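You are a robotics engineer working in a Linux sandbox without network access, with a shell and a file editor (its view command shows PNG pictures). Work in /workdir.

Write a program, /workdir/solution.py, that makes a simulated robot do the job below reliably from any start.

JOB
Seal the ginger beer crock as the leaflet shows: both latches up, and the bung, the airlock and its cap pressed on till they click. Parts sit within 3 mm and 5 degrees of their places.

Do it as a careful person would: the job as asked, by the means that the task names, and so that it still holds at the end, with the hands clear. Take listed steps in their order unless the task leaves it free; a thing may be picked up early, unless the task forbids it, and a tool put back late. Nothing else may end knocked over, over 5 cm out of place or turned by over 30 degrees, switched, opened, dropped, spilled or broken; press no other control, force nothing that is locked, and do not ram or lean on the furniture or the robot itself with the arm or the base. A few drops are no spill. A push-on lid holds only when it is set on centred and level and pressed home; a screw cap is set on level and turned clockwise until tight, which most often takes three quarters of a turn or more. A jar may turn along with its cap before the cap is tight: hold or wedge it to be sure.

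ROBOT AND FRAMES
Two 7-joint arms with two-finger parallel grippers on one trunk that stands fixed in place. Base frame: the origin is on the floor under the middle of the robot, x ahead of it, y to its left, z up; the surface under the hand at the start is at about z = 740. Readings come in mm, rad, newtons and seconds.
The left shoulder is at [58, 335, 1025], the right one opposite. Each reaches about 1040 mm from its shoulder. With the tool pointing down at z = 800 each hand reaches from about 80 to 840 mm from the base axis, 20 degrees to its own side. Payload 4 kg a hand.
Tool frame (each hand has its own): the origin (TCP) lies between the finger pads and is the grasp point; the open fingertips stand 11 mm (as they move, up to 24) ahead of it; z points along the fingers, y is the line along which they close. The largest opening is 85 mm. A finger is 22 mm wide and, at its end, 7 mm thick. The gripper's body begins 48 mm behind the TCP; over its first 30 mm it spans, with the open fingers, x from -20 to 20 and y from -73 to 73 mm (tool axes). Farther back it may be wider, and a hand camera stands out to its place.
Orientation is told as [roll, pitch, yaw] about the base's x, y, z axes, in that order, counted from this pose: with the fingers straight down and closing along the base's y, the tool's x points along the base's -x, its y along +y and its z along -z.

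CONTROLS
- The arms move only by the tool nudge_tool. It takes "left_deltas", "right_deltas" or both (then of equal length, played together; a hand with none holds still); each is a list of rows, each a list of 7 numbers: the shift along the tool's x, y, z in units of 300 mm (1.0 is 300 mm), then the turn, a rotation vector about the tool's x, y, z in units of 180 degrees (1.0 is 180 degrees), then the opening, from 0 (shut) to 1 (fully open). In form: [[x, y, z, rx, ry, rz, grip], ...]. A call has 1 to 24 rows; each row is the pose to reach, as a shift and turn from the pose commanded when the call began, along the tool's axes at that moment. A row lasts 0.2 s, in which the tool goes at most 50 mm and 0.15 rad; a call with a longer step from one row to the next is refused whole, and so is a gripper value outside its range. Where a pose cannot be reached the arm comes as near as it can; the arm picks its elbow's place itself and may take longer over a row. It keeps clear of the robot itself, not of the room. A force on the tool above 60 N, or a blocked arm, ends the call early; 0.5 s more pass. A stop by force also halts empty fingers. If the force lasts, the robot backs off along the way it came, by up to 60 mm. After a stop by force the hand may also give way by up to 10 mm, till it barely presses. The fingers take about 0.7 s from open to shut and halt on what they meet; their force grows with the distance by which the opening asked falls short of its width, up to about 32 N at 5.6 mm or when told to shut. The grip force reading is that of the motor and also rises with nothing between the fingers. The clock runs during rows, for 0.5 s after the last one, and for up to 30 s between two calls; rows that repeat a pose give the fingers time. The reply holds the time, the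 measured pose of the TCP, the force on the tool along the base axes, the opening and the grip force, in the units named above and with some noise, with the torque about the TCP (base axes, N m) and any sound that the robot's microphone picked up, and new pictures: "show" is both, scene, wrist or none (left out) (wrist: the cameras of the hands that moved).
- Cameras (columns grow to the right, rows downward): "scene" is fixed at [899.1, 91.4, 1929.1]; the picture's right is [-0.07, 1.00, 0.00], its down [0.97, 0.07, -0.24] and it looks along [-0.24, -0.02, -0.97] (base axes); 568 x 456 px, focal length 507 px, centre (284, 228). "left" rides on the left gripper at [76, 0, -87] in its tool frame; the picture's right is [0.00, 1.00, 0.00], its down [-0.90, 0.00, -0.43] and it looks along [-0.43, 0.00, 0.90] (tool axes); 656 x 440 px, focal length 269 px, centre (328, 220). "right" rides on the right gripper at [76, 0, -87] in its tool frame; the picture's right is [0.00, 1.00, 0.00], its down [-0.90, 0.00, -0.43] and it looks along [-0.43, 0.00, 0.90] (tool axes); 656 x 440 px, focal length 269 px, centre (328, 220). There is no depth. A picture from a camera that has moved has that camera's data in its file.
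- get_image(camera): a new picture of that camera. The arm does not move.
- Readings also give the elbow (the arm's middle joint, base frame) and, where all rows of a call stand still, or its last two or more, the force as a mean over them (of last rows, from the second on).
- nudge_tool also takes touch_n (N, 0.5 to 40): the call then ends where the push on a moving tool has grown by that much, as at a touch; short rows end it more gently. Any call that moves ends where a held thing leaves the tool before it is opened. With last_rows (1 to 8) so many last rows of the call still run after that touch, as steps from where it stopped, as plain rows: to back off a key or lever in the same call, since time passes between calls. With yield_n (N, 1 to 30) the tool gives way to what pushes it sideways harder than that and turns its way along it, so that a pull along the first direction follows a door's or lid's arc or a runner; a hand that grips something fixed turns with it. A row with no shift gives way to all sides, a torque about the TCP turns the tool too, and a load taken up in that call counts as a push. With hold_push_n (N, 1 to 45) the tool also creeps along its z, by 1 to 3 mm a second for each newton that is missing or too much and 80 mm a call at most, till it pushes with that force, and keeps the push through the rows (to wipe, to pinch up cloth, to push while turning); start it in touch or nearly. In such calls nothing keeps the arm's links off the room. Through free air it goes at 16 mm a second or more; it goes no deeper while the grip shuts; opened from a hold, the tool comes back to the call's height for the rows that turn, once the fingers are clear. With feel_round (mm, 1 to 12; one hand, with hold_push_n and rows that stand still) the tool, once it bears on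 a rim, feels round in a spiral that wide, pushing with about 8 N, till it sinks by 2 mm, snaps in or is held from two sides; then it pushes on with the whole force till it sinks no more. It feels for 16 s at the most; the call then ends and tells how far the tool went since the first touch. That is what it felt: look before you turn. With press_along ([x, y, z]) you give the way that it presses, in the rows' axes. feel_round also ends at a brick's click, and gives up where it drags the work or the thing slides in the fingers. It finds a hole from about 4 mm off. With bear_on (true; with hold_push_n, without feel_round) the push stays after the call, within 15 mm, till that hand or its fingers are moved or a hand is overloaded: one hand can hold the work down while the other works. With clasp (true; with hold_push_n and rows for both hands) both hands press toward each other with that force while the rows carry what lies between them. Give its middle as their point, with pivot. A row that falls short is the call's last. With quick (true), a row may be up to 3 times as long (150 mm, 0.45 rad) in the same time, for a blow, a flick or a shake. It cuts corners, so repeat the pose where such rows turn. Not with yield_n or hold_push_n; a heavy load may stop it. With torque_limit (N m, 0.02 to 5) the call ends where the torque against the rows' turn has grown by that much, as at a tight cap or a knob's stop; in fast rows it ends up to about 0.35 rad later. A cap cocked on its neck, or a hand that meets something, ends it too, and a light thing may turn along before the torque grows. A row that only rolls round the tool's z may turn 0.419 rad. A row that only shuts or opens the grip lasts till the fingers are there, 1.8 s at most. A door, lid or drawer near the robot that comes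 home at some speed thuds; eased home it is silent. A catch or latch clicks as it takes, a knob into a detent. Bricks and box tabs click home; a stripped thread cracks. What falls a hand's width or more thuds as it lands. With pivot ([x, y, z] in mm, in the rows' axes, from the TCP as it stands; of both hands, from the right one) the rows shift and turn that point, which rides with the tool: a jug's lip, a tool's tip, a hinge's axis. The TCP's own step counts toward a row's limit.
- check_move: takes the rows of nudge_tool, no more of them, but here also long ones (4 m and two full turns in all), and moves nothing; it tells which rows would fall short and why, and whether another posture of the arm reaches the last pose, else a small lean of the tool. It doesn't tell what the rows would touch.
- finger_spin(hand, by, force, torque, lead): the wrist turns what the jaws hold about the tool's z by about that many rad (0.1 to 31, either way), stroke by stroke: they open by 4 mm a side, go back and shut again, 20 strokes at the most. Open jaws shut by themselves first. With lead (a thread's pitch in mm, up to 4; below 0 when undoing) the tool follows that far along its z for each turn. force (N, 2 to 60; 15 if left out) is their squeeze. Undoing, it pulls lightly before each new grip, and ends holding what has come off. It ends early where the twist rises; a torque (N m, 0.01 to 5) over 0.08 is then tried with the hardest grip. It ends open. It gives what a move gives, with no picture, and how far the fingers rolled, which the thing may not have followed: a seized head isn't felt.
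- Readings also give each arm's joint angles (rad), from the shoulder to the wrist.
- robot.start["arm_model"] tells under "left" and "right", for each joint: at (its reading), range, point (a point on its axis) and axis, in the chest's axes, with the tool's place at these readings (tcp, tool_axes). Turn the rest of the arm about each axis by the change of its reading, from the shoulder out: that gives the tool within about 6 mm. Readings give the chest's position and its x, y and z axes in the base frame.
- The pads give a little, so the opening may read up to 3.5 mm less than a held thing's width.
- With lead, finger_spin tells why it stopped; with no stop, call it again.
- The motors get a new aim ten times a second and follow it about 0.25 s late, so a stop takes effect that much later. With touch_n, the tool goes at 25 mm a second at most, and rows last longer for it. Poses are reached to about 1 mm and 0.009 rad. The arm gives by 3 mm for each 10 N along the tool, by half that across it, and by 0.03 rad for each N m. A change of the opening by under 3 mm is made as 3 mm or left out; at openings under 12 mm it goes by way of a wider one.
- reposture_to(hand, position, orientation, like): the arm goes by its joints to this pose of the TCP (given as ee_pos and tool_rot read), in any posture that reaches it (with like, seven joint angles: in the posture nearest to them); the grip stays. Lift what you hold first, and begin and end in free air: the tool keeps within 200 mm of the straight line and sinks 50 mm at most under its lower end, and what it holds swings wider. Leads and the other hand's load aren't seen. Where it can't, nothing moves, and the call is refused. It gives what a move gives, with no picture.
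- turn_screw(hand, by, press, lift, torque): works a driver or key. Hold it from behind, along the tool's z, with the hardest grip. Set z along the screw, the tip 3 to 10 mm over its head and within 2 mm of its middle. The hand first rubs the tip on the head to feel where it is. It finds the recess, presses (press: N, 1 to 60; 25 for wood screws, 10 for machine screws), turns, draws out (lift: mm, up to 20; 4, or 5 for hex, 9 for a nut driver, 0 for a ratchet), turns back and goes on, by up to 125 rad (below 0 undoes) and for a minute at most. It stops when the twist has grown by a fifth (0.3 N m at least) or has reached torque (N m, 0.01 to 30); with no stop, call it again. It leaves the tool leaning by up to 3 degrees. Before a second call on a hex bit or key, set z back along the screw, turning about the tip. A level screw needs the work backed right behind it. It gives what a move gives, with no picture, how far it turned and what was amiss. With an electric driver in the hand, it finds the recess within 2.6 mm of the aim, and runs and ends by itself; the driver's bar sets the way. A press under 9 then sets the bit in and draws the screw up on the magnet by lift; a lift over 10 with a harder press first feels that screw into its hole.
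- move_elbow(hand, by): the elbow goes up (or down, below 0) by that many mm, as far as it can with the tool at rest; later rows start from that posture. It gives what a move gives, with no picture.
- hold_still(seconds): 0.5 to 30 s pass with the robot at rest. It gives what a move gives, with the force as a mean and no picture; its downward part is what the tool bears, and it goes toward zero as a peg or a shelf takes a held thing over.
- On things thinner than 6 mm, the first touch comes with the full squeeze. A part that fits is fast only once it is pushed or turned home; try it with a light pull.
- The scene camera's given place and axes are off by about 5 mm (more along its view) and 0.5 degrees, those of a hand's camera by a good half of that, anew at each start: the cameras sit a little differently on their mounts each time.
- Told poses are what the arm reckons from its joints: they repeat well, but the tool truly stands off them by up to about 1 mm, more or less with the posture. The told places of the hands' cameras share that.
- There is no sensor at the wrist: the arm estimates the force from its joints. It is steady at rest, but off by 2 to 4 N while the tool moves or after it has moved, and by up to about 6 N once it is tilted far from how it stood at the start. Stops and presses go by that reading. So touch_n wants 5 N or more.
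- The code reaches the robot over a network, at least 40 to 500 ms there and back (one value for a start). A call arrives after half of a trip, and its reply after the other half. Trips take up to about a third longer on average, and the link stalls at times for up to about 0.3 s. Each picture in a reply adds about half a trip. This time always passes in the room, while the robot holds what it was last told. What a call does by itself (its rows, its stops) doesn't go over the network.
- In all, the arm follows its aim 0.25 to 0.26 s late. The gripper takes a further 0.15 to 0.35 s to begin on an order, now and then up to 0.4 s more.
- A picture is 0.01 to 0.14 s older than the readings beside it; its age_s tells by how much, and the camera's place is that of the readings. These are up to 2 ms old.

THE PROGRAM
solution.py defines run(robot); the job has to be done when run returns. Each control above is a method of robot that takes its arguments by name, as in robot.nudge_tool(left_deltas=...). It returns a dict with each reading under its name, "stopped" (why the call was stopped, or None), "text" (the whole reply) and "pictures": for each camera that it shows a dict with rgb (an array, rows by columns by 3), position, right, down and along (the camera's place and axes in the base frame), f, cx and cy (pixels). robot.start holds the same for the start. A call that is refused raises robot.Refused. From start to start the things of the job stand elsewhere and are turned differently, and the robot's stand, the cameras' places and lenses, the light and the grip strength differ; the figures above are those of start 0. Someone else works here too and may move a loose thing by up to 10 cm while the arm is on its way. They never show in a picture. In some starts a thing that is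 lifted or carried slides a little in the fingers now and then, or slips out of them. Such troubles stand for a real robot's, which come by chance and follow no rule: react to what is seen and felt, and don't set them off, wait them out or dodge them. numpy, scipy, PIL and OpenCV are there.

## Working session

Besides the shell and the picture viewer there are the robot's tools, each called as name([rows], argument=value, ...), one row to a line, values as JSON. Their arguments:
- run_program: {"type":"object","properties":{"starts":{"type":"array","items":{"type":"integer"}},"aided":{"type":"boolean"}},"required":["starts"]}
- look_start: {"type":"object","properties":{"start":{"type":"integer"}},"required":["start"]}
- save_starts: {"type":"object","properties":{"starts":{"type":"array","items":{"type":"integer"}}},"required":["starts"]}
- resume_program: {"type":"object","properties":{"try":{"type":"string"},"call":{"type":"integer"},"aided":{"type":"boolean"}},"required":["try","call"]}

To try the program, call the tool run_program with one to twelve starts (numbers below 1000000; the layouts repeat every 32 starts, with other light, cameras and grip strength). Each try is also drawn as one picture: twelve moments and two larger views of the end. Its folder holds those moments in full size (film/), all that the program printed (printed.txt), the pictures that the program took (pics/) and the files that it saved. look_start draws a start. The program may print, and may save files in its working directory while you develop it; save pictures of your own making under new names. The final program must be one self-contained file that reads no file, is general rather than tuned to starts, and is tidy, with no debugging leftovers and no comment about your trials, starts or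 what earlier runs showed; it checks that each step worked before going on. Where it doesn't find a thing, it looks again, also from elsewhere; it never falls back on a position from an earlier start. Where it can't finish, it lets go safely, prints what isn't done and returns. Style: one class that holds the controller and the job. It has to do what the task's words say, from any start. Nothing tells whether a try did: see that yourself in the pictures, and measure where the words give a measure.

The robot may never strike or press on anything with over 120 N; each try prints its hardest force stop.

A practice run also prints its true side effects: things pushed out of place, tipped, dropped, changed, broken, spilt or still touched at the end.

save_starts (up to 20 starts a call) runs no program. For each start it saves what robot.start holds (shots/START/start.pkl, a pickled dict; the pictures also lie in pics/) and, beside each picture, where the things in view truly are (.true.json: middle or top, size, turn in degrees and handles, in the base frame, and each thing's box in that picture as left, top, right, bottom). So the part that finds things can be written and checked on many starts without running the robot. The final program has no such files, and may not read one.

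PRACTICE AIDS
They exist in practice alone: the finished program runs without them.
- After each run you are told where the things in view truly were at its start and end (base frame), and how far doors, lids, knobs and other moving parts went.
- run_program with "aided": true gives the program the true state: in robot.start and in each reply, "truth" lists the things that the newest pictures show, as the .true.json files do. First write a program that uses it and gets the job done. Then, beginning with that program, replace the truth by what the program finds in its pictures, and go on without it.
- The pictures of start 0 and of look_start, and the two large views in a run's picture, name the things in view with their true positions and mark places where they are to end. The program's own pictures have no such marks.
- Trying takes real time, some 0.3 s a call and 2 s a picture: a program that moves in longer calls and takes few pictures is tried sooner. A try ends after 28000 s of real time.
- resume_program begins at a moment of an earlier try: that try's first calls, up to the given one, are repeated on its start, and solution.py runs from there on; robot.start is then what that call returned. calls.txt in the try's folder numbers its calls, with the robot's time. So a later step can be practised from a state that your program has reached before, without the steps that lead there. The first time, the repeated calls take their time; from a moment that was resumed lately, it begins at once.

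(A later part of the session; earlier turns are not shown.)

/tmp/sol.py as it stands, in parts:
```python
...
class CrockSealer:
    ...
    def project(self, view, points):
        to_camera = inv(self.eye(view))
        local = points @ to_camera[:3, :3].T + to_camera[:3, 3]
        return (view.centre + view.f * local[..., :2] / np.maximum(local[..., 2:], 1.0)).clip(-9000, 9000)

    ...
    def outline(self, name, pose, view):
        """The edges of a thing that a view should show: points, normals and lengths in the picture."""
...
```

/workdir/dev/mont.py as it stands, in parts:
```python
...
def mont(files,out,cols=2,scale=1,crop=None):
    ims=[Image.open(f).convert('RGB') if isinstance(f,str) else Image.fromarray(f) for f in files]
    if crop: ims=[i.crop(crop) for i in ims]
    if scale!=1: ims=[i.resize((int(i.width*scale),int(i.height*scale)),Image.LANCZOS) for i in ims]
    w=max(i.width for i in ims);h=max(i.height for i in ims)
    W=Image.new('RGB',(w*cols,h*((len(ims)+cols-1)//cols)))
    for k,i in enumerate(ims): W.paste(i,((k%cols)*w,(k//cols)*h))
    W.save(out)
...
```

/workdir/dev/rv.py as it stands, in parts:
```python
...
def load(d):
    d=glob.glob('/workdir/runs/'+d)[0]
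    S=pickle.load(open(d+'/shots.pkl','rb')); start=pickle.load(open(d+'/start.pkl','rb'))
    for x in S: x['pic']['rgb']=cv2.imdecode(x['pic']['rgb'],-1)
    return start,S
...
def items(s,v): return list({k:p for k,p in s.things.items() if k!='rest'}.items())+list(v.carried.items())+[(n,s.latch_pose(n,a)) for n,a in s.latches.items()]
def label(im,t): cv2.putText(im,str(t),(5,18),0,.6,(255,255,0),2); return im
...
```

```bash
cd /workdir && cat src/e_track.py dev/wrap.py lg.sh mk.sh dev/ed.py dev/rv.py
```

```text
    # ------------------------------------------------------------------ keeping track of things

    @staticmethod
    def cheapest(plans):
        return min(filter(None, plans), key=lambda plan: plan.cost, default=None)

    @staticmethod
    def vantages(place):
        """Tool poses at a place that point at it from above, upright or leaning, and their costs."""
        leans, azimuths, rolls = np.array(
            [(lean, azimuth, roll) for lean in (0, 0.3, 0.6) for azimuth in round_angles(8 if lean else 1)
             for roll in round_angles(8)]).T
        return shift(*place) @ turn(2, azimuths) @ turn(1, leans) @ turn(2, rolls) @ DOWN, 4 * leans ** 2

    def look_at(self, place):
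        """A closer view of a place, if a hand can get one."""
        tools, costs = self.vantages(place)
        tools = tools @ shift(-25, 0, -np.array([[190], [320]]))
        eyes = apply(tools, CAMERA[None]).reshape(-1, 3)
        hidden = self.blocked(eyes, place + 25 * UP, self.solids(skip=SMALL)).reshape(2, -1)
        plan = self.cheapest(self.choose(hand, tools[..., None, :, :], costs + 20 * hidden + [[0], [4]])
                             for hand in HANDS)
        if not plan:
            return []
        self.travel(plan)
        return [self.look(plan.hand)]

    def survey(self):
        """Look over the table and find everything that isn't in a hand."""
        views = [] if self.things else [self.prepare(*item) for item in self.robot.start["pictures"].items()]
        for hand in HANDS:
            self.travel(self.lookout(hand, 0.0, 0.6))
            views.append(self.look(hand))
            self.travel(self.lookout(hand, 0.0, 0.0))
            self.parked[hand] = self.joints(hand)
        views.append(self.look("scene"))
        in_hand = [held.name for held in self.held.values() if held]
        names = ["leaflet", self.anchor()] + [name for name in ("lid", "ring", "block", "cap", "float", "bung", "airlock")
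                                              if name not in self.seated + in_hand]
        for name in names[2:]:
            self.things.pop(name, None)
        scores = {name: self.take_in(name, views) for name in names}
        self.surveyed = scores["leaflet"] > SURE
        for name in names:
            tour = [np.array([x, y, TABLE]) for x in (550, 800) for y in (0, -330, 330)]
            visited = []
            while scores[name] < SURE and tour and len(visited) < 10:
                place = self.things[name][:3, 3] if name in self.things else None
                if place is None or any(norm(place - other) < 50 for other in visited):
                    place = tour.pop(0)
                visited.append(place)
                views += self.look_at(place)
                scores[name] = self.take_in(name, views)
            if scores[name] < SURE and name not in ("leaflet", "block"):
                raise InterruptedError(f"the {name} isn't to be seen")
        self.surveyed = True

    def anchor(self):
        """The thing by which the crock is best recognised."""
        return "lid" if "lid" in self.seated else "crock"

    def take_in(self, name, views):
        """Search for a thing and note its pose; gives how sure that is."""
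        found = self.find_leaflet(views) if name == "leaflet" else self.find(name, views)
        if found.score < SURE / 2:
            return found.score
        if name == self.anchor():
            self.things.setdefault("crock", found.pose)
            self.move(name, shift(*(found.pose - self.things[name])[:2, 3]))
            self.find_latches(views, 5)
        else:
            self.things[name] = found.pose
            if name == "ring" and found.pose[2, 3] > TABLE + 6:
                crosses = shift(*found.pose[:2, 3], TABLE) @ turn(2, round_angles(120)[:30])
                self.things["rest"] = self.agree("rest", crosses, views, 8).pose
        return found.score

    def move(self, name, change):
        """Note a move of a thing, and of all that goes with it."""
        stack = ["crock"] + self.seated
        for other in stack if name in stack or name in LATCHES else [name]:
            self.things[other] = change @ self.things[other]

    def pose(self, name):
        return self.latch_pose(name, self.latches[name]) if name in LATCHES else self.things[name]

    def locate(self, names, view):
        """Measure things that stand together, and about where they were last seen."""
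        name = next((name for name in names if self.outline(name, self.pose(name), view).share > 0.25), names[0])
        pose = self.pose(name)
        lying = name in SMALL and abs(pose[2, 2]) < 0.7
        turns = np.add.outer([0, 180], np.arange(-15, 16, 5)).ravel() if lying else [0]
        found = self.agree(name, self.swivels(name, pose, turns), [view], 6 if name in LATCHES else 14)
        if found.score < SURE * 0.8:
            raise InterruptedError(f"the {name} isn't where it was")
        self.move(name, found.pose @ inv(pose))
        turning = 0.1 if lying else 0.02 * any(other in LATCHES for other in names)
        self.move(name, self.fit({other: self.pose(other) for other in names}, view,
                                 shift(*found.pose[:3, 3]), (4, 4, 0, 0, 0, turning)))

    def locate_crock(self, view):
        self.locate([self.anchor()] + [name for name in self.seated[2:] if name != "float"][-1:], view)

    def calibrate(self, hand):
        """Find how the hand's camera really sits, from views of the crock that have to agree."""
        name = self.anchor()
        top = max(self.things[part][2, 3] + STACKS[part][-1][3] for part in ["crock"] + self.seated)
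        tools, costs = self.vantages([*self.things["crock"][:2, 3], top])
        x, y, z, roll = np.transpose([(0, 45, -190, -0.9), (-30, -45, -190, 0), (0, 0, -190, 0.9),
                                      (10, 25, -70, 0.9), (15, 0, -70, 0), (10, -25, -70, -0.9)])
        plan = self.choose(hand, tools[:, None] @ turn(2, roll) @ shift(x, y, z), costs, FULL_OPEN)
        if not plan:
            return
        self.set_opening(hand, FULL_OPEN)
        self.travel(plan)
        pose, views, traces = self.things[name], [], []
        for tool in plan.tools:
            if views:
                self.expect(self.glide(hand, tool))
            views.append(self.look(hand))
            sight = unit(tool[:3, 3] - self.eye(views[-1])[:3, 3] + 100 * tool[:3, 2])
            found = self.agree(name, shift(*np.outer(sight, np.arange(-16, 17, 2))) @ pose, views[-1:], 18)
            if found.score < SURE:
                raise InterruptedError("the crock isn't where it was")
            seen = self.fit({name: found.pose}, views[-1], found.pose, (4, 4, 4, 0, 0, 0)) @ found.pose
            traces.append(self.trace(name, seen, views[-1], 2.0))
        slack = np.array([2.5, 2.5, 5, 0.005, 0.005, 0.005, 20, 20, 0.6])
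        values = np.zeros(9)

        def residuals(values):
            self.mount[hand] = (values * slack)[:6]
            return np.append(0.5 * values, self.misfit(traces, shift(*(values * slack)[6:]) @ pose))

        for reach in (2.0, 1.5, 1.5):
            values = least_squares(residuals, values, loss="soft_l1", f_scale=0.5, max_nfev=15).x
            scatter = np.sqrt(np.mean(residuals(values) ** 2))
            traces = [self.trace(name, shift(*(values * slack)[6:]) @ pose, view, reach) for view in views]
        if scatter > 0.7 or np.abs(values).max() > 5:
            self.mount[hand] = np.zeros(6)
            raise InterruptedError("the views of the crock don't agree")
        self.move(name, shift(*(values * slack)[6:8]))
        self.find_latches(views, 1.5)
        self.calibrated.add(hand)

    def check_hold(self, hand, view):
        """Measure how the part lies in the fingers."""
        held, tool = self.held[hand], self.tool(hand)
        if not self.gripping(hand, held.name):
            raise InterruptedError(f"the {held.name} has slipped out")
        pads = tool @ shift(z=fingertip(self.width(hand)) - 8)
        pose, slack = tool @ held.pose, (0.7, 0.5, 0.7, 0.02 if held.name == "ring" else 0.004, 0.02, 0)
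        same = self.agree(held.name, [pose], [view], 1.5, tool[:3, [0, 2, 1]])
        tilts = pads @ turn(1, np.radians(np.arange(-28, 29, 4))) @ inv(pads) @ pose
        slid = self.agree(held.name, tilts, [view], 9, tool[:3, [0, 2, 1]])
        if slid.score > same.score + 0.08:
            pose, slack = slid.pose, (3, 0.5, 3, slack[3], 0.1, 0)
        held.pose = inv(tool) @ self.fit({held.name: pose}, view, pads, slack) @ pose



# ---------------------------------------------------------------- development wrapper
import pickle as _pickle, time as _time, traceback as _tb
_NAMES={'stoneware crock':'crock','sealing ring':'ring','crock lid':'lid','rubber bung':'bung','airlock':'airlock','airlock float':'float','airlock cap':'cap','wooden parts block':'block'}
class _Proxy:
    def __init__(s,robot):
        s._r=robot; s.start=robot.start; s.Refused=robot.Refused; s.T={}; s.n=0; s.log=open('log.txt','w'); s._note(robot.start); s.t=0; s.last=None
    def _note(s,rep):
        t=rep.get('truth')
        if t:
            for x in (t['things'] if isinstance(t,dict) else t): s.T[_NAMES.get(x['name'],x['name'])]=x
    def say(s,*a): print(f'[{s.n} t{s.t:.0f}]',*a,file=s.log,flush=True)
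    def __getattr__(s,k):
        f=getattr(s._r,k)
        def g(**kw):
            rep=f(**kw); s.n+=1; s._note(rep); s.t=rep.get('t',s.t); s.last=rep
            if k!='get_image':
                h='left' if ('left_deltas' in kw or kw.get('hand')=='left') else 'right'
                o={a:b for a,b in kw.items() if a in('touch_n','hold_push_n','feel_round')}
                hd=[l for l in rep['text'].splitlines() if 'heard' in l]
                F=np.round(rep[h+'_force']).astype(int).tolist()
                if o or hd or rep['stopped'] or np.abs(F).max()>9: s.say('  ',k[:5],h[0],o or '',np.round(rep[h+'_ee_pos'],1).tolist(),'F',F,'w',rep[h+'_gripper_width'],hd or '',(rep['stopped'] or '')[:90])
            return rep
        return g
def _f(a,d=1): return ' '.join(f'{x:.{d}f}' for x in np.ravel(a))
class _Dev(CrockSealer):
    def __init__(s,robot):
        super().__init__(robot); s.shots=[]; s.say=robot.say
    def snap(s): return _pickle.loads(_pickle.dumps({k:v for k,v in vars(s).items() if k in('opening','aim','held','mount','calibrated','things','seated','fallen','latches','surveyed','parked','free_y','heard')}))
    def prepare(s,camera,picture):
        v=super().prepare(camera,picture); v.id=len(s.shots)
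        s.shots.append(dict(tag='',n=s.robot.n,cam=camera,pic=picture,rep={k:x for k,x in s.state.items() if k not in('pictures','arm_model','truth')},T=dict(s.robot.T),snap=s.snap())); return v
    def err(s,name,pose):
        t=s.robot.T.get(name)
        if not t or name not in STACKS: return ''
        e=(pose@[0,0,STACKS[name][-1][3]/2,1])[:3]-t['centre']
        return f"err {_f(e)} tilt {np.degrees(np.arccos(np.clip(pose[2,2],-1,1))):.1f}/{t['tilt']}"
    def agree(s,*a,**k):
        r=super().agree(*a,**k); s.sc=getattr(s,'sc',[])[-3:]+[r.score]; return r
    def take_in(s,name,views):
        r=super().take_in(name,views); s.say('take_in',name,f'{r:.2f}',_f(s.things[name][:3,3],0) if name in s.things else None,s.err(name,s.things[name]) if name in s.things else ''); return r
    def locate(s,names,view,*a,**k):
        try: return super().locate(names,view,*a,**k)
        finally: s.say(f'#{view.id} locate',names,f'{s.sc[-1]:.2f}',_f(s.pose(names[0])[:3,3]),s.err(names[0],s.pose(names[0])) or s.err('lid',s.things['lid']))
    def check_hold(s,hand,view):
        old=s.held[hand].pose
        try: return super().check_hold(hand,view)
        finally:
            h=s.held[hand]; s.say(f'#{view.id} hold',h.name,_f(s.sc[-2:],2),'d',_f((h.pose-old)[:3,3]),'w',s.width(hand),s.err(h.name,s.tool(hand)@h.pose))
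    def calibrate(s,hand):
        try: return super().calibrate(hand)
        finally: s.say('calibrate',hand,_f(s.mount[hand][:3]),_f(np.degrees(s.mount[hand][3:]),2),s.err('crock',s.things['crock']))
    def confirm(s,name,hand,*a):
        try: return super().confirm(name,hand,*a)
        finally: s.say(f'#{len(s.shots)-1} confirm',name,_f(s.sc[-2:],2),s.err(name,s.things[name]) if name in s.things else '')
    def latch_angle(s,name,view):
        r=super().latch_angle(name,view); s.say(f'#{view.id} latch',name,f'{np.degrees(r):.0f} {s.sc[-1]:.2f}',[(k,v['now']) for k,v in s.robot.T.items() if 'latch' in k]); return r
    def pick(s,name,plan):
        s.say('pick',name,plan.hand,f'cost {plan.cost:.1f} lean {np.degrees(np.arccos(-plan.grip[2,2])):.0f} open {plan.opening}'); return super().pick(name,plan)
    def recover(s,*a):
        s.say('recover',''.join(_tb.format_exc().splitlines()[-1:])); return super().recover(*a)
    def do(s,step):
        s.say('=====',step,f'cpu {_time.process_time():.0f}'); return super().do(step)
def run(robot):
    s=_Dev(_Proxy(robot))
    try: s.run()
    except Exception: _tb.print_exc()
    finally:
        print('t',s.state['t'],'calls',s.robot.n,'pics',len(s.shots),'seated',len(s.seated))
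        for x in s.shots: x['pic']=dict(x['pic'],rgb=cv2.imencode('.png',np.asarray(x['pic']['rgb']))[1])
        _pickle.dump(s.shots,open('shots.pkl','wb')); _pickle.dump({k:v for k,v in robot.start.items() if k not in('pictures','truth')},open('start.pkl','wb'))
# usage: lg.sh run_dir
grep -v -e take_in -e "recover None" /workdir/runs/$1/log.txt | sed -e "s/stopped in row [0-9]* ([a-z]* hand): //; s/the force on the tool changed.*/TOUCH/; s/{'touch_n': \([0-9]*\)}/t\1/; s/'hold_push_n': /push/; s/ tilt 0.0\/0//; s/nudge //" | cut -c1-150
cd /workdir; if [ "$1" = final ]; then cat src/*.py > solution.py; else cat src/*.py dev/wrap.py > solution.py; fi; python3 -m py_compile solution.py
import glob
def rep(a,b,n=1):
    hits=[f for f in sorted(glob.glob('/workdir/src/*.py')) if a in open(f).read()]
    assert len(hits)==1,(len(hits),a[:70])
    s=open(hits[0]).read(); assert n==0 or s.count(a)==n,(s.count(a),a[:70])
    open(hits[0],'w').write(s.replace(a,b))
def fn(name,new):
    "replace method `name` (with its decorator) by new text"
    import re
    for f in sorted(glob.glob('/workdir/src/*.py')):
        s=open(f).read(); k=re.search(r'(?m)^(    @staticmethod\n)?    def '+name+r'\(',s)
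        if k:
            e=re.search(r'\n(?=    def |    @static|    # ---|\ndef run)',s[k.end():]); j=k.end()+e.start()+1 if e else len(s)
            open(f,'w').write(s[:k.start()]+(new.strip('\n')+'\n\n' if new.strip() else '')+s[j:]); return
    raise KeyError(name)
from dev.vt import *
import copy
m=load_sol()
def load(d):
    d=glob.glob('/workdir/runs/'+d)[0]
    S=pickle.load(open(d+'/shots.pkl','rb')); start=pickle.load(open(d+'/start.pkl','rb'))
    for x in S: x['pic']['rgb']=cv2.imdecode(x['pic']['rgb'],-1)
    return start,S
def at(start,S,i):
    s=make(m,start); vars(s).update(copy.deepcopy(S[i]['snap'])); return s,mkview(s,S[i])
def items(s,v): return list({k:p for k,p in s.things.items() if k!='rest'}.items())+list(v.carried.items())+[(n,s.latch_pose(n,a)) for n,a in s.latches.items()]
def label(im,t): cv2.putText(im,str(t),(5,18),0,.6,(255,255,0),2); return im
if __name__=='__main__':
    I=[]; k=1; raw=False
    for a in sys.argv[1:]:
        if '_' in a: start,S=load(a); continue
        if a=='raw': raw=not raw; continue
        s,v=at(start,S,int(a)); I.append(label(draw(s,v,[] if raw else items(s,v),mask=False),a))
    mont(I,'m.png',3 if len(I)>4 else 2,.9 if len(I)>4 else 1.2)
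```

```bash
cd /workdir && cat src/b_kin.py
```

```text
    # ------------------------------------------------------------------ kinematics

    def read_arm(self, hand):
        model = self.robot.start["arm_model"][hand]
        chest = shift(*self.robot.start["chest position"])
        chest[:3, :3] = np.transpose(self.robot.start["chest axes"])
        links, last = [], np.eye(4)
        for point, axis, angle in zip(model["point"], model["axis"], model["at"]):
            upright = Rotation.align_vectors([axis], [UP])[0].as_rotvec()
            frame = chest @ pose_of(point, upright)
            links.append(inv(last) @ frame @ turn(2, -angle))
            last = frame
        tool = pose_of(model["tcp"], Rotation.from_matrix(np.transpose(model["tool_axes"])).as_rotvec())
        arm = Record(links=links, flange=inv(last) @ chest @ tool, range=np.array(model["range"]))
        frames = self.frames(arm, np.zeros(7))
        heights = frames[[1, 3, 5, 7], 2, 3]
        arm.shoulder = np.append(frames[0, :2, 3], heights[0])
        arm.lengths = np.diff(heights)
        arm.signs = np.sign(frames[:7, 1, 2] + frames[:7, 2, 2])
        arm.stretched = frames[7, :3, :3]
        arm.side = np.sign(arm.shoulder[1])
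        return arm

    @staticmethod
    def frames(arm, angles):
        """The poses of the seven joints and of the tool."""
        poses = [np.eye(4)]
        for i, link in enumerate(arm.links):
            poses.append(poses[-1] @ link @ turn(2, angles[..., i]))
        return np.stack(poses[1:] + [poses[-1] @ arm.flange], -3)

    def postures(self, hand, tools):
        """Rough joint angles for tool poses, for a fan of elbow places and both wrist flips."""
        arm = self.arms[hand]
        upper, lower, tail = arm.lengths
        tools = tools[..., None, :, :]
        reach = tools[..., :3, 3] - tail * tools[..., :3, 2] - arm.shoulder
        span = norm(reach, axis=-1, keepdims=True)
        ahead = reach / span
        above = unit(UP - ahead * ahead[..., 2:])
        swivel = np.radians(np.arange(-60, 61, 12.0))[:, None]
        along = np.clip((upper ** 2 - lower ** 2 + span ** 2) / (2 * span), -upper, upper)
        elbow = along * ahead + np.sqrt(upper ** 2 - along ** 2) * (
            np.cos(swivel) * above + np.sin(swivel) * np.cross(ahead, above))
        angles, basis = [], np.eye(3)
        for link, way in ((elbow, np.where(elbow[..., 0] < 0, -1, 1)), (reach - elbow, 1)):
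            x, y, z = np.einsum("...ji,...j->i...", basis, unit(link))
            angles += [np.arctan2(way * y, way * x), way * np.arccos(z.clip(-1, 1))]
            basis = basis @ (turn(2, angles[-2]) @ turn(1, angles[-1]))[..., :3, :3]
        wrist = basis.swapaxes(-1, -2) @ tools[..., :3, :3] @ arm.stretched.T
        flips = [np.stack(angles + [np.arctan2(flip * wrist[..., 1, 2], flip * wrist[..., 0, 2]),
                                    flip * np.arccos(wrist[..., 2, 2].clip(-1, 1)),
                                    np.arctan2(flip * wrist[..., 2, 1], -flip * wrist[..., 2, 0])], -1)
                 for flip in (1, -1)]
        return np.concatenate(flips, -2) * arm.signs

    def polish(self, hand, angles, tool):
        """The exact joint angles for a tool pose that lie nearest to the given ones."""
        for _ in range(15):
            frames = self.frames(self.arms[hand], angles)
            axes, points = frames[:7, :3, 2], frames[:7, :3, 3]
            jacobian = np.vstack([np.cross(axes, frames[7, :3, 3] - points).T / 1000, axes.T])
            error = np.append((tool - frames[7])[:3, 3] / 1000, step_of(tool @ inv(frames[7]))[1])
            angles = angles + jacobian.T @ np.linalg.solve(jacobian @ jacobian.T + 1e-4 * np.eye(6), error)
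        return angles

    # ------------------------------------------------------------------ the room

    @staticmethod
    def hand_balls(opening):
        """Balls (x, y, z, radius) that cover the gripper and its cameras, in the tool frame."""
        half, tip = opening / 2, fingertip(opening)
        side = [(5.5, half + 3, tip - 5.5, 5.5), (-5.5, half + 3, tip - 5.5, 5.5),
                (0, half + 3, tip - 19, 11), (0, half + 9, tip - 42, 16),
                (0, half / 2 + 31, tip - 66, 21), (0, 36, -78, 26), (60, 25, -165, 28)]
        middle = [(0, 0, -76, 27), (0, 0, -105, 42), (0, 0, -145, 45), (0, 0, -195, 47),
                  (0, 0, -250, 47), (82, 0, -97, 26), (52, 0, -108, 13), (-42, 0, -110, 20)]
        return np.vstack([side, np.multiply(side, [1, -1, 1, 1]), middle])

    @staticmethod
    def part_balls(name):
        """Balls that roughly cover a part, in its own frame."""
        if name in ("ring", "lid"):
            return np.array([(70 * np.cos(a), 70 * np.sin(a), 5, 10) for a in round_angles(12)])
        return np.array([(0, 0, height, radius) for radius, _, low, high in STACKS[name]
                         for height in (low + 4, high - 4)])

    @staticmethod
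    def carry(pose, balls):
        centres = apply(pose, balls[:, :3])
        return np.concatenate([centres, np.broadcast_to(balls[:, 3:], centres.shape[:-1] + (1,))], -1)

    @staticmethod
    def link_balls(frames):
        """Balls that cover an arm from the shoulder to the wrist."""
        blend = np.array([[.5, .5, 0], [.25, .75, 0], [0, 1, 0], [0, .7, .3], [0, .35, .65], [0, 0, 1]])
        centres = blend @ frames[..., 1:6:2, :3, 3]
        radii = np.broadcast_to([54.0, 54, 68, 52, 50, 58], centres.shape[:-1])
        return np.concatenate([centres, radii[..., None]], -1)

    def body(self, hand, angles):
        """Balls that cover an arm, its hand and what that holds."""
        frames = self.frames(self.arms[hand], angles)
        balls, held = self.hand_balls(max(self.opening[hand], self.width(hand))), self.held[hand]
        if held:
            balls = np.vstack([balls, self.carry(held.pose, self.part_balls(held.name))])
        return np.concatenate([self.link_balls(frames), self.carry(frames[..., 7, :, :], balls)], -2)

    def latch_pose(self, name, angle):
        """The pose of a latch's pivot: y along the hinge and z along the lever."""
        pivot = turn(2, np.pi * LATCHES.index(name)) @ shift(LATCH.radius, 0, LATCH.height)
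        return self.things["crock"] @ pivot @ turn(1, angle)

    @staticmethod
    def shape(name, pose):
        """A thing's solids: (pose of the middle, half sizes, bore). A box has no bore."""
        if name in BOXES:
            return [(pose @ shift(z=size[2] / 2), size / 2, None) for size in BOXES[name]]
        if name == "leaflet":
            board = pose @ turn(0, -BOARD.lean) @ shift(0, 40, BOARD.length / 2)
            return [(board, np.array([BOARD.width / 2 + 8, 46, BOARD.length / 2 + 8]), None)]
        if name in LATCHES:
            return [(pose @ shift(-6, 0, 29), np.array([14.0, 14, 33]), None)]
        return [(pose @ shift(z=(low + high) / 2), np.array([radius, (high - low) / 2]), bore)
                for radius, bore, low, high in STACKS[name]]

    def solids(self, skip=()):
        poses = dict(self.things, **{name: self.latch_pose(name, angle) for name, angle in self.latches.items()})
        return [solid for name, pose in poses.items() if name not in skip for solid in self.shape(name, pose)]

    @staticmethod
    def distances(points, solids):
        """The distances of points from each solid."""
        distances = []
        for pose, half, bore in solids:
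            local = np.abs(apply(inv(pose), points))
            if bore is not None:
                local = np.stack([np.hypot(local[..., 0], local[..., 1]), local[..., 2]], -1)
            distances.append(norm(hinge(local - half), axis=-1))
        return distances

    def gaps(self, hand, balls, skip=(), other=None):
        """The least distance from a set of balls to each obstacle.

        The walls aren't seen, so the arms keep to the width that the robot and the things take up.
        """
        centres, radii = balls[..., :3], balls[..., 3]
        spans = [(pose[1, 3], 113 if name in ("rest", "lid") else 60)
                 for name, pose in self.things.items()]
        low = min([self.free_y[0]] + [y - size for y, size in spans])
        high = max([self.free_y[1]] + [y + size for y, size in spans])
        floor = TABLE if self.surveyed else TABLE + BOARD.length * np.cos(BOARD.lean)
        gaps = [centres[..., 2] - floor, centres[..., 1] - low + 20, high + 20 - centres[..., 1],
                centres[..., 0] + 90] + self.distances(centres, self.solids(skip))
        for arm in self.arms.values():
            gaps.append(norm((centres - arm.shoulder)[..., :2], axis=-1) - 65
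                        + hinge(centres[..., 2] - arm.shoulder[2]))
        if other is None:
            other = self.joints(self.other(hand))
        large = self.body(self.other(hand), other)
        large = large[large[:, 3] > 15]
        squared = (centres ** 2).sum(-1)[..., None] - 2 * centres @ large[:, :3].T + (large[:, :3] ** 2).sum(-1)
        gaps.append((np.sqrt(hinge(squared)) - large[:, 3]).min(-1) - 15)
        return np.stack([(gap - radii).min(-1) for gap in gaps], -1)

    # ------------------------------------------------------------------ planning

    def rate(self, hand, tools, opening, skip=()):
        """Rate sequences of tool poses (..., step, 4, 4) that are to be run without a change of posture.

        Gives each one's cost (infinite where it can't be done) and its joint angles at the first step.
        """
        arm, shape = self.arms[hand], tools.shape[:-3]
        tools = tools.reshape((-1,) + tools.shape[-3:])
        other = self.parked.get(self.other(hand))
        costs, starts = np.full(len(tools), np.inf), np.zeros((len(tools), 7))
        span = norm(tools[..., :3, 3] - arm.lengths[2] * tools[..., :3, 2] - arm.shoulder, axis=-1).max(1)
        spare = arm.lengths[:2].sum() - span
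        live = np.flatnonzero(spare > 10)
        gaps = self.gaps(hand, self.carry(tools[live], self.hand_balls(opening)), skip, other).min(1)
        live, gaps = live[gaps.min(1) > 1], gaps[gaps.min(1) > 1]
        crowding = (hinge(1 - gaps / 22) ** 2).sum(1) * 6 + hinge(1 - spare[live] / 45) ** 2 * 4

        angles = self.postures(hand, tools[live]).swapaxes(1, 2)
        margin = np.minimum(angles - arm.range[:, 0], arm.range[:, 1] - angles).min(2)
        bend = np.abs(angles[..., 5]).min(2)
        smooth = np.abs(np.diff(angles, axis=2, prepend=angles[:, :, :1])).max((2, 3)) < 1.2
        usable = smooth & (margin[..., ::2].min(-1) > 0.4) & (margin.min(-1) > 0.12) & (bend > 0.25)
        frames = self.frames(arm, angles[usable])
        gaps = self.gaps(hand, self.link_balls(frames), skip, other).min(1)
        strain = np.full(usable.shape, np.inf)
        strain[usable] = (np.where(gaps.min(1) > 15, 0, np.inf) + (hinge(1 - gaps / 50) ** 2).sum(1) * 3
                          + (hinge(0.7 - margin[usable][:, [0, 2, 4, 6]]) ** 2).sum(1) * 6
                          + hinge(0.3 - margin[usable][:, 5]) * 8 + hinge(0.6 - bend[usable]) * 3
                          + np.abs(angles[usable][:, 0, [0, 2]]).sum(1) * 0.3)
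        costs[live] = crowding + strain.min(1)
        starts[live] = angles[np.arange(len(live)), strain.argmin(1), 0]
        return costs.reshape(shape), starts.reshape(shape + (7,))

    @staticmethod
    def effort(start, goal):
        change = np.abs(goal - start)
        return 0.5 * change.max(-1) + 0.15 * change.sum(-1)

    def choose(self, hand, tools, extra=0.0, opening=None, skip=()):
        """The best of several sequences of tool poses, or None if none can be done."""
        costs, starts = self.rate(hand, tools, self.opening[hand] if opening is None else opening, skip)
        costs = costs + extra + self.effort(self.joints(hand), starts)
        best = np.unravel_index(costs.argmin(), costs.shape)
        if np.isfinite(costs[best]):
            return Record(hand=hand, cost=costs[best], index=best, tools=tools[best], angles=starts[best])
        return None

    def route(self, hand, goal):
        """Postures that lead to the goal by straight joint moves, clear of everything."""
        arm, start = self.arms[hand], self.joints(hand)
        ends = self.gaps(hand, self.body(hand, np.array([start, goal])))

        def clear(angles):
            distances = [np.abs(angles - end).max(-1)[:, None] for end in (start, goal)]
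            need = np.minimum(np.minimum(*(gap - 3 + 40 * hinge(far - 0.1)
                                           for gap, far in zip(ends, distances))), 25)
            return (self.gaps(hand, self.body(hand, angles)) > need).all(-1)

        def passable(a, b):
            return clear(np.linspace(a, b, int(np.abs(b - a).max() / 0.03) + 2)).all()

        if passable(start, goal):
            return [goal]
        for spread in (0.15, 0.3, 0.5, 0.8):
            nodes = start + self.random.uniform(-0.1, 1.1, (500, 1)) * (goal - start)
            nodes = nodes + self.random.normal(0, spread, nodes.shape)
            nodes = nodes.clip(arm.range[:, 0] + 0.3, arm.range[:, 1] - 0.3)
            nodes = np.vstack([start, goal, nodes[clear(nodes)][:70]])
            lengths = self.effort(nodes[:, None], nodes[None]) + 0.25
            checked = set()
            for _ in range(250):
                total, before = dijkstra(lengths, indices=1, return_predecessors=True)
                if not np.isfinite(total[0]):
                    break
                path = [0]
                while path[-1] != 1:
                    path.append(before[path[-1]])
                for a, b in set(zip(path, path[1:])) - checked:
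                    if not passable(nodes[a], nodes[b]):
                        lengths[a, b] = lengths[b, a] = 0
                        break
                    checked.add((a, b))
                else:
                    return list(nodes[path[1:]])
        raise InterruptedError(f"no clear way for the {hand} arm")
```

```bash
cd /workdir && sh lg.sh 017_start19 | head -90
```

```text
[0 t0] ===== ring cpu 0
[22 t49] calibrate right 0.1 -1.5 -0.0 0.00 0.35 -0.21 err 0.1 0.3 -0.1
[22 t49] pick ring right cost 9.5 lean 0 open 30
[25 t58] #12 locate ['ring'] 0.86 591.6 -474.3 752.0 err -0.4 -0.3 0.0
[27 t59] #13 locate ['ring'] 0.88 591.7 -474.3 752.0 err -0.3 -0.3 0.0
[29 t62]    r t12 [645.2, -420.5, 776.6] F [-1, 0, 2] w 30.0  
[33 t66] #14 hold ring 0.87 0.87 d -0.6 0.2 0.3 w 8.9 err -0.4 -0.5 -0.1 tilt 0.1/0
[35 t70] #15 hold ring 0.84 0.83 d -0.3 -0.5 0.2 w 8.9 err -0.4 0.3 -0.1 tilt 3.6/4
[35 t70] #15 locate ['crock'] 0.80 536.2 -14.7 740.0 err 0.2 0.3 -0.1
[38 t72] #16 hold ring 0.86 0.86 d 0.0 -0.0 -0.3 w 8.9 err 0.1 0.0 -1.1 tilt 3.2/3
[38 t72] #16 locate ['crock'] 0.82 536.3 -14.9 740.0 err 0.3 0.1 -0.1
[40 t74]    r t7 [537.4, 58.8, 884.0] F [-2, -1, 0] w 8.9  
[44 t79] #17 confirm ring 0.82 0.89 err -0.7 -0.9 0.0
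[44 t79] ===== lid cpu 17
[58 t97] calibrate left -4.0 2.3 0.1 -0.14 -0.01 -0.12 err 1.6 -0.1 -0.1
[58 t97] pick lid left cost 2.6 lean 0 open 64
[61 t104] #24 locate ['lid'] 0.84 619.2 285.1 740.0 err 1.2 -0.9 0.0
[63 t105] #25 locate ['lid'] 0.87 619.1 285.3 740.0 err 1.1 -0.7 0.0
[65 t108]    l t12 [619.1, 285.3, 776.1] F [0, 0, 0] w 64.4  
[69 t114] #26 hold lid 0.81 0.81 d 0.0 0.2 -0.0 w 41.4 err 1.3 -0.2 0.0 tilt 0.3/0
[72 t118] #27 hold lid 0.66 0.64 d -0.4 -0.8 -0.3 w 41.4 err 1.1 -0.4 0.3 tilt 0.3/1
[72 t118] #27 locate ['crock'] 0.71 537.3 -14.6 740.0 err 1.3 0.4 -0.1
[75 t121] #28 hold lid 0.84 0.84 d 0.3 -0.2 0.2 w 41.4 err 0.8 -0.9 -0.4 tilt 0.2/0
[77 t124]    l t7 [536.8, -14.9, 887.3] F [1, 2, -2] w 41.4  TOUCH
[81 t128] #29 confirm lid 0.84 0.87 err 1.3 -0.6 0.0
[81 t128] ===== first latch cpu 22
[85 t137] #30 locate ['lid', 'crock', 'first latch'] 0.78 535.8 -14.9 852.0 err -0.2 -0.9 0.0
[87 t138] #31 locate ['first latch', 'lid', 'crock'] 0.72 598.1 -80.1 825.0 err -0.5 -0.7 0.0
[89 t141]    r t12 [630.5, -114.5, 831.7] F [-1, 0, 1] w 48.5  
[91 t146]    r  [605.1, -88.7, 888.1] F [2, -6, -5] w 25.9 ['heard: click'] 
[94 t150] #32 latch first latch 15 0.65 [('right crock latch', 100.0), ('left crock latch', 0.0)]
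[94 t150] ===== second latch cpu 23
[98 t157] #33 locate ['lid', 'crock', 'second latch'] 0.74 537.3 -15.3 852.0 err 1.3 -0.3 0.0
[100 t158] #34 locate ['second latch', 'lid', 'crock'] 0.47 475.1 50.8 825.0 err 1.1 -0.1 0.0
[102 t161]    l t12 [442.1, 85.1, 832.0] F [1, -1, -1] w 48.5  
[104 t166]    l  [469.1, 57.5, 886.6] F [-4, 6, -2] w 25.9 ['heard: click'] 
[107 t170] #35 latch second latch 0 0.63 [('right crock latch', -0.0), ('left crock latch', 0.0)]
[107 t170] ===== bung cpu 23
[107 t170] pick bung right cost 3.4 lean 0 open 54
[111 t177] #36 locate ['bung'] 0.78 532.1 -225.5 769.0 err 0.1 0.5 0.0
[113 t178] #37 locate ['bung'] 0.81 532.2 -225.6 769.0 err 0.2 0.4 0.0
[115 t181]    r t12 [532.4, -225.5, 808.0] F [1, 0, -2] w 53.6  
[119 t186] #38 hold bung 0.42 0.66 d -5.9 -0.4 8.0 w 25.5 err -5.4 0.6 -7.5 tilt 3.1/0
[121 t188] #39 hold bung 0.58 0.61 d -0.7 -0.5 -0.1 w 25.5 err -5.7 -0.7 -8.1 tilt 0.6/3
[121 t188] #39 locate ['lid'] 0.83 537.0 -15.3 852.0 err -0.0 -0.3 0.0
[124 t189] #40 hold bung 0.63 0.63 d 1.6 0.5 -2.1 w 28.9 err -4.3 -0.7 -6.6 tilt 0.7/4
[124 t189] #40 locate ['lid'] 0.86 536.9 -15.3 852.0 err -0.1 -0.3 0.0
[126 t192]    r t7 [540.1, -15.0, 924.5] F [-1, 0, 3] w 31.8  TOUCH
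[127 t195]    r {push15} [540.1, -14.7, 924.3] F [-4, -2, 14] w 31.8  
[128 t197]    r {push22} [539.7, -14.6, 924.0] F [-7, -3, 22] w 31.8  
[129 t199]    r {push29} [537.8, -14.9, 909.9] F [-11, -5, 25] w 31.4  
[130 t201]    r {push36} [538.0, -14.8, 909.8] F [-14, -7, 36] w 31.4  
[131 t204]    r {push2} [538.6, -14.9, 911.0] F [-3, 0, 2] w 31.4  
[135 t209] #41 confirm bung 0.86 0.39 err 0.9 -0.3 -9.0 tilt 0.0/37
```

```bash
cd /workdir && for r in 017_start6 017_start2 017_start10; do echo == $r; sh lg.sh $r | sed -n '/===== bung/,$p' | head -60; done; python3 -m dev.rv 017_start19 37 38 39 40 raw 38 40
```

```text
== 017_start6
[105 t169] ===== bung cpu 24
[105 t169] pick bung right cost 3.7 lean 0 open 54
[109 t179] #36 locate ['bung'] 0.76 700.0 -184.1 769.0 err -1.0 -0.1 0.0
[111 t181] #37 locate ['bung'] 0.77 700.0 -183.9 769.0 err -1.0 0.1 0.0
[113 t184]    r t12 [700.0, -183.9, 807.8] F [-1, 1, 1] w 54.5  
[117 t188] #38 hold bung 0.35 0.53 d -6.9 -0.5 7.9 w 24.4 err -6.5 -0.0 -8.1 tilt 3.0/1
[119 t190] #39 hold bung 0.51 0.55 d 0.2 -0.1 0.1 w 24.4 err -6.4 -1.1 -8.2 tilt 0.4/3
[119 t190] #39 locate ['lid'] 0.81 589.8 12.7 852.0 err -0.2 0.7 0.0
[122 t192] #40 hold bung 0.56 0.57 d 1.6 -0.7 -1.3 w 27.6 err -5.6 -0.1 -6.9 tilt 1.6/3
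[122 t192] #40 locate ['lid'] 0.85 589.7 12.6 852.0 err -0.3 0.6 0.0
[124 t196]    r t7 [593.7, 12.9, 924.7] F [-1, -2, 3] w 30.4  TOUCH
[125 t198]    r {push15} [593.9, 13.2, 924.5] F [-5, -4, 15] w 30.4  
[126 t200]    r {push22} [594.3, 13.5, 924.4] F [-6, -4, 23] w 30.4  
[127 t202]    r {push29} [594.3, 13.5, 923.3] F [-9, -7, 29] w 30.4  
[128 t204]    r {push36} [594.5, 13.8, 910.4] F [-9, -7, 26] w 29.9  
[129 t207]    r {push2} [593.5, 13.3, 909.7] F [-2, -2, 1] w 29.9  
[133 t211] #41 confirm bung 0.85 0.36 err 0.7 0.6 -9.0 tilt 0.0/33
== 017_start2
[106 t176] ===== bung cpu 23
[106 t176] pick bung right cost 4.4 lean 0 open 54
[110 t185] #36 locate ['bung'] 0.74 580.9 -137.4 769.0 err 0.9 -0.4 0.0
[112 t187] #37 locate ['bung'] 0.78 580.8 -137.3 769.0 err 0.8 -0.3 0.0
[114 t190]    r t12 [580.8, -137.2, 808.3] F [0, 0, 0] w 54.1  
[118 t195] #38 hold bung 0.41 0.66 d -6.9 -0.1 8.2 w 24.0 err -5.2 -2.0 -7.7 tilt 3.2/0
[121 t199] #39 hold bung 0.54 0.55 d -0.5 0.2 -0.1 w 24.0 err -4.6 -3.3 -8.9 tilt 0.4/3
[121 t199] #39 locate ['lid'] 0.80 599.7 51.7 852.0 err 0.7 -0.3 0.0
[124 t201] #40 hold bung 0.62 0.64 d 2.0 0.1 -1.9 w 27.2 err -2.8 -2.9 -7.0 tilt 0.8/4
[124 t201] #40 locate ['lid'] 0.84 599.4 51.5 852.0 err 0.4 -0.5 0.0
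[126 t204]    r t7 [602.1, 53.1, 924.7] F [0, -1, 1] w 30.4  TOUCH
[127 t206]    r {push15} [602.1, 53.2, 924.5] F [-4, -4, 15] w 30.4  
[128 t209]    r {push22} [602.3, 53.6, 924.1] F [-5, -6, 22] w 30.4  
[129 t211]    r {push29} [601.8, 53.5, 921.3] F [-9, -7, 29] w 30.4  
[130 t213]    r {push36} [601.1, 53.2, 909.9] F [-11, -8, 35] w 30.4  
[131 t216]    r {push2} [602.6, 53.4, 912.0] F [0, 0, 2] w 30.4  
[135 t220] #41 confirm bung 0.84 0.40 err 0.4 -0.5 -9.0 tilt 0.0/40
== 017_start10
[106 t206] ===== bung cpu 23
[106 t206] pick bung right cost 3.4 lean 0 open 54
[109 t211] #36 locate ['bung'] 0.65 590.6 -239.5 769.0 err 1.6 -0.5 0.0
[111 t214] #37 locate ['bung'] 0.65 590.6 -239.4 769.0 err 1.6 -0.4 0.0
[113 t218]    r t12 [591.0, -239.5, 808.1] F [2, 0, -1] w 53.6  
[117 t223] #38 hold bung 0.33 0.51 d -5.7 -0.4 6.7 w 25.6 err -2.2 1.9 -5.9 tilt 3.3/0
[119 t226] #39 hold bung 0.42 0.46 d 0.1 -0.1 -0.5 w 25.6 err -3.2 0.4 -6.4 tilt 0.1/3
[119 t226] #39 locate ['lid'] 0.79 605.0 -38.3 852.0 err 2.0 -1.3 0.0
[122 t229] #40 hold bung 0.56 0.61 d 2.7 -0.4 -2.4 w 29.3 err -1.2 0.4 -4.5 tilt 1.0/3
[122 t229] #40 locate ['lid'] 0.82 604.9 -38.1 852.0 err 1.9 -1.1 0.0
[124 t233]    r t7 [604.8, -38.8, 923.2] F [2, -1, 0] w 31.5  TOUCH
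[125 t235]    r {push15} [604.5, -38.3, 916.0] F [-4, -1, 12] w 31.5  
[126 t238]    r {push22} [605.0, -38.3, 909.8] F [-6, -3, 20] w 31.2 ['heard: snap'] 
[127 t241]    r {push2} [605.2, -38.3, 909.7] F [-1, 0, 2] w 31.2  
[131 t246] #41 confirm bung 0.82 0.79 err 0.9 -1.1 0.0
[131 t246] ===== airlock cpu 24
[131 t246] pick airlock right cost 1.3 lean 0 open 57
[134 t251] #42 locate ['airlock'] 0.65 708.9 -332.1 747.0 err 1.9 -1.1 0.0
[136 t253] #43 locate ['airlock'] 0.65 709.0 -332.1 747.0 err 2.0 -1.1 0.0
[138 t257]    r t12 [708.9, -332.0, 804.5] F [2, 1, 0] w 57.2  
[142 t262] #44 hold airlock 0.54 0.58 d -2.0 -0.7 1.0 w 34.8 err 0.3 -0.7 -2.6 tilt 1.3/0
[144 t266] #45 hold airlock 0.48 0.49 d 1.0 0.4 0.8 w 34.8 err 0.6 -0.1 -1.3 tilt 1.1/1
[144 t266] #45 locate ['lid', 'bung'] 0.82 605.6 -37.8 852.0 err 2.6 -0.8 0.0
[147 t269] #46 hold airlock 0.45 0.47 d -0.6 0.4 0.3 w 34.8 err 1.5 -1.0 -2.4 tilt 0.8/0
[147 t269] #46 locate ['lid', 'bung'] 0.80 605.7 -37.8 852.0 err 2.7 -0.8 0.0
[149 t273]    r t7 [605.3, -37.7, 954.5] F [1, 0, -1] w 34.8  TOUCH
[150 t275]    r {push15} [605.7, -37.4, 937.0] F [-5, -4, 13] w 34.8  
[151 t278]    r {push22} [606.0, -37.5, 934.3] F [-6, -5, 21] w 34.8 ['heard: snap'] 
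[152 t280]    r {push2} [606.3, -37.4, 934.5] F [0, -2, 2] w 34.8  
[156 t286] #47 confirm airlock 0.80 0.56 err 1.7 -0.8 0.0 tilt 0.0/1
[156 t286] ===== float cpu 25
[156 t286] pick float right cost 3.9 lean 0 open 45
[160 t292] #48 locate ['float'] 0.62 629.9 -269.8 769.0 err 0.9 -0.8 0.5
[162 t294] #49 locate ['float'] 0.67 630.0 -269.8 769.0 err 1.0 -0.8 0.5
[164 t298]    r t12 [630.3, -270.0, 816.8] F [1, -1, -2] w 45.2  
[168 t304] #50 hold float 0.27 0.37 d -0.4 -0.9 3.2 w 22.8 err -1.3 1.0 -3.9 tilt 6.6/0
[171 t310] #51 hold float 0.26 0.35 d -2.3 0.2 3.8 w 22.8 err -1.0 6.9 -7.5 tilt 6.1/6
[171 t310] #51 locate ['lid', 'airlock'] 0.78 605.7 -38.6 852.0 err 1.7 -1.6 0.0
[174 t313] #52 hold float 0.26 0.30 d 0.4 -0.0 -0.0 w 22.8 err -0.7 6.3 -6.6 tilt 0.4/13
[174 t313] #52 locate ['lid', 'airlock'] 0.82 605.5 -38.8 852.0 err 1.5 -1.8 0.0
[176 t317]    r t7 [608.3, -53.3, 997.8] F [1, 0, -2] w 22.8  TOUCH
[177 t328]    r {push8, 'feel_round': 5} [606.3, -47.8, 984.7] F [2, 0, -1] w 22.4  it sank and bears again, or is held from two sides; the com
[181 t334] #53 confirm float 0.82 0.00 err 16.5 -64.8 51.5 tilt 0.0/89
```

View /workdir/m.png

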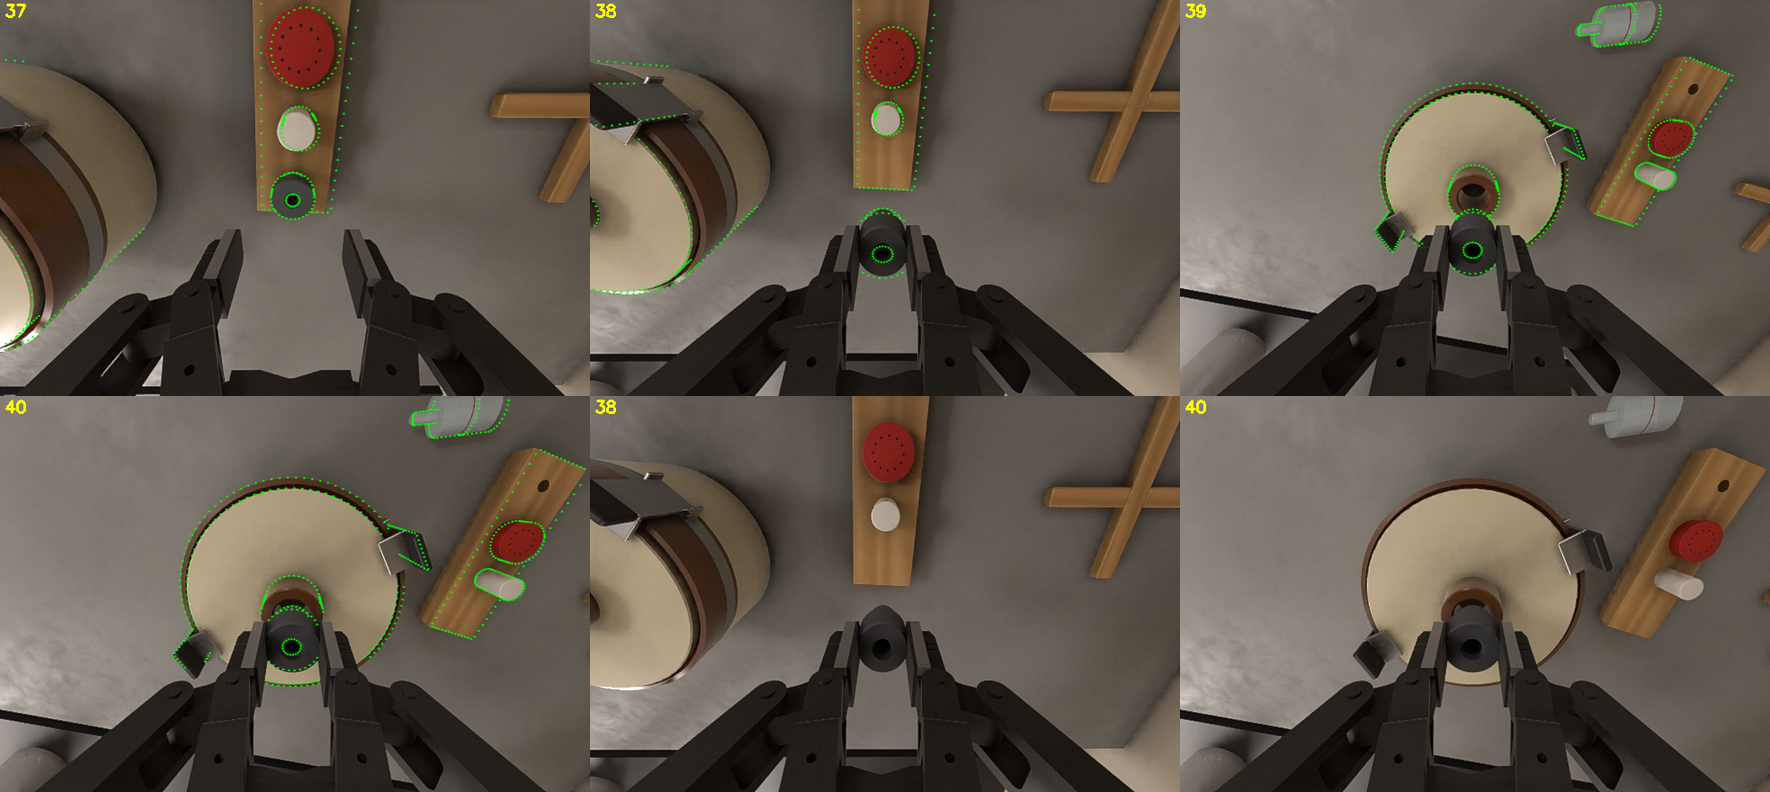

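```bash
cd /workdir && cat dev/vt.py && cat > dev/zm.py <<'E'
# zoomed crops round the fingertips: python3 -m dev.zm RUN idx... [raw]
from dev.rv import *
if __name__=='__main__':
    I=[]; raw=False; box=(248,170,408,330)
    for a in sys.argv[1:]:
        if '_' in a: start,S=load(a); continue
        if a=='raw': raw=not raw; continue
        if ',' in a: box=tuple(map(int,a.split(','))); continue
        s,v=at(start,S,int(a)); x0,y0,x1,y1=box; k=430/(x1-x0)
        im=cv2.resize(np.asarray(S[int(a)]['pic']['rgb'])[y0:y1,x0:x1],None,fx=k,fy=k,interpolation=cv2.INTER_CUBIC).copy()
        if not raw:
            for n,p in items(s,v):
                if n in ('leaflet','block'): continue
                for q in s.project(v,s.outline(n,p,v).points): cv2.circle(im,(int((q[0]-x0+.5)*k),int((q[1]-y0+.5)*k)),1,(0,255,0),-1)
        I.append(label(im,a))
    mont(I,'m.png',4,1)
E
python3 -m dev.zm 017_start10 raw 38 40 44 46 50 51 52 raw 50
```

```text
from dev.data import *
import cv2
np.set_printoptions(precision=2,suppress=True,linewidth=160)
class Rb: pass
def make(m,start):
    r=Rb(); r.start=start; return m.CrockSealer(r)
def mkview(s,shot):
    s.state=shot['rep']; v=s.prepare(shot['cam'],shot['pic']); v.rgb=shot['pic']['rgb']; v.tag=shot['tag']; return v
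def draw(s,v,items,k=1,mask=True,col=(0,255,0)):
    im=cv2.resize(np.ascontiguousarray(v.rgb),None,fx=k,fy=k,interpolation=cv2.INTER_CUBIC)
    if mask:
        f=cv2.resize(v.free,None,fx=k,fy=k,interpolation=cv2.INTER_NEAREST); e=(cv2.dilate(f,np.ones((3,3)))!=f); im[e]=(255,0,255)
    for n,p in items:
        o=s.outline(n,p,v)
        for u in (s.project(v,o.points)+.5)*k-.5: cv2.circle(im,(int(round(u[0]*16)),int(round(u[1]*16))),16 if k>1 else 8,col,-1,cv2.LINE_AA,4)
    return im
```

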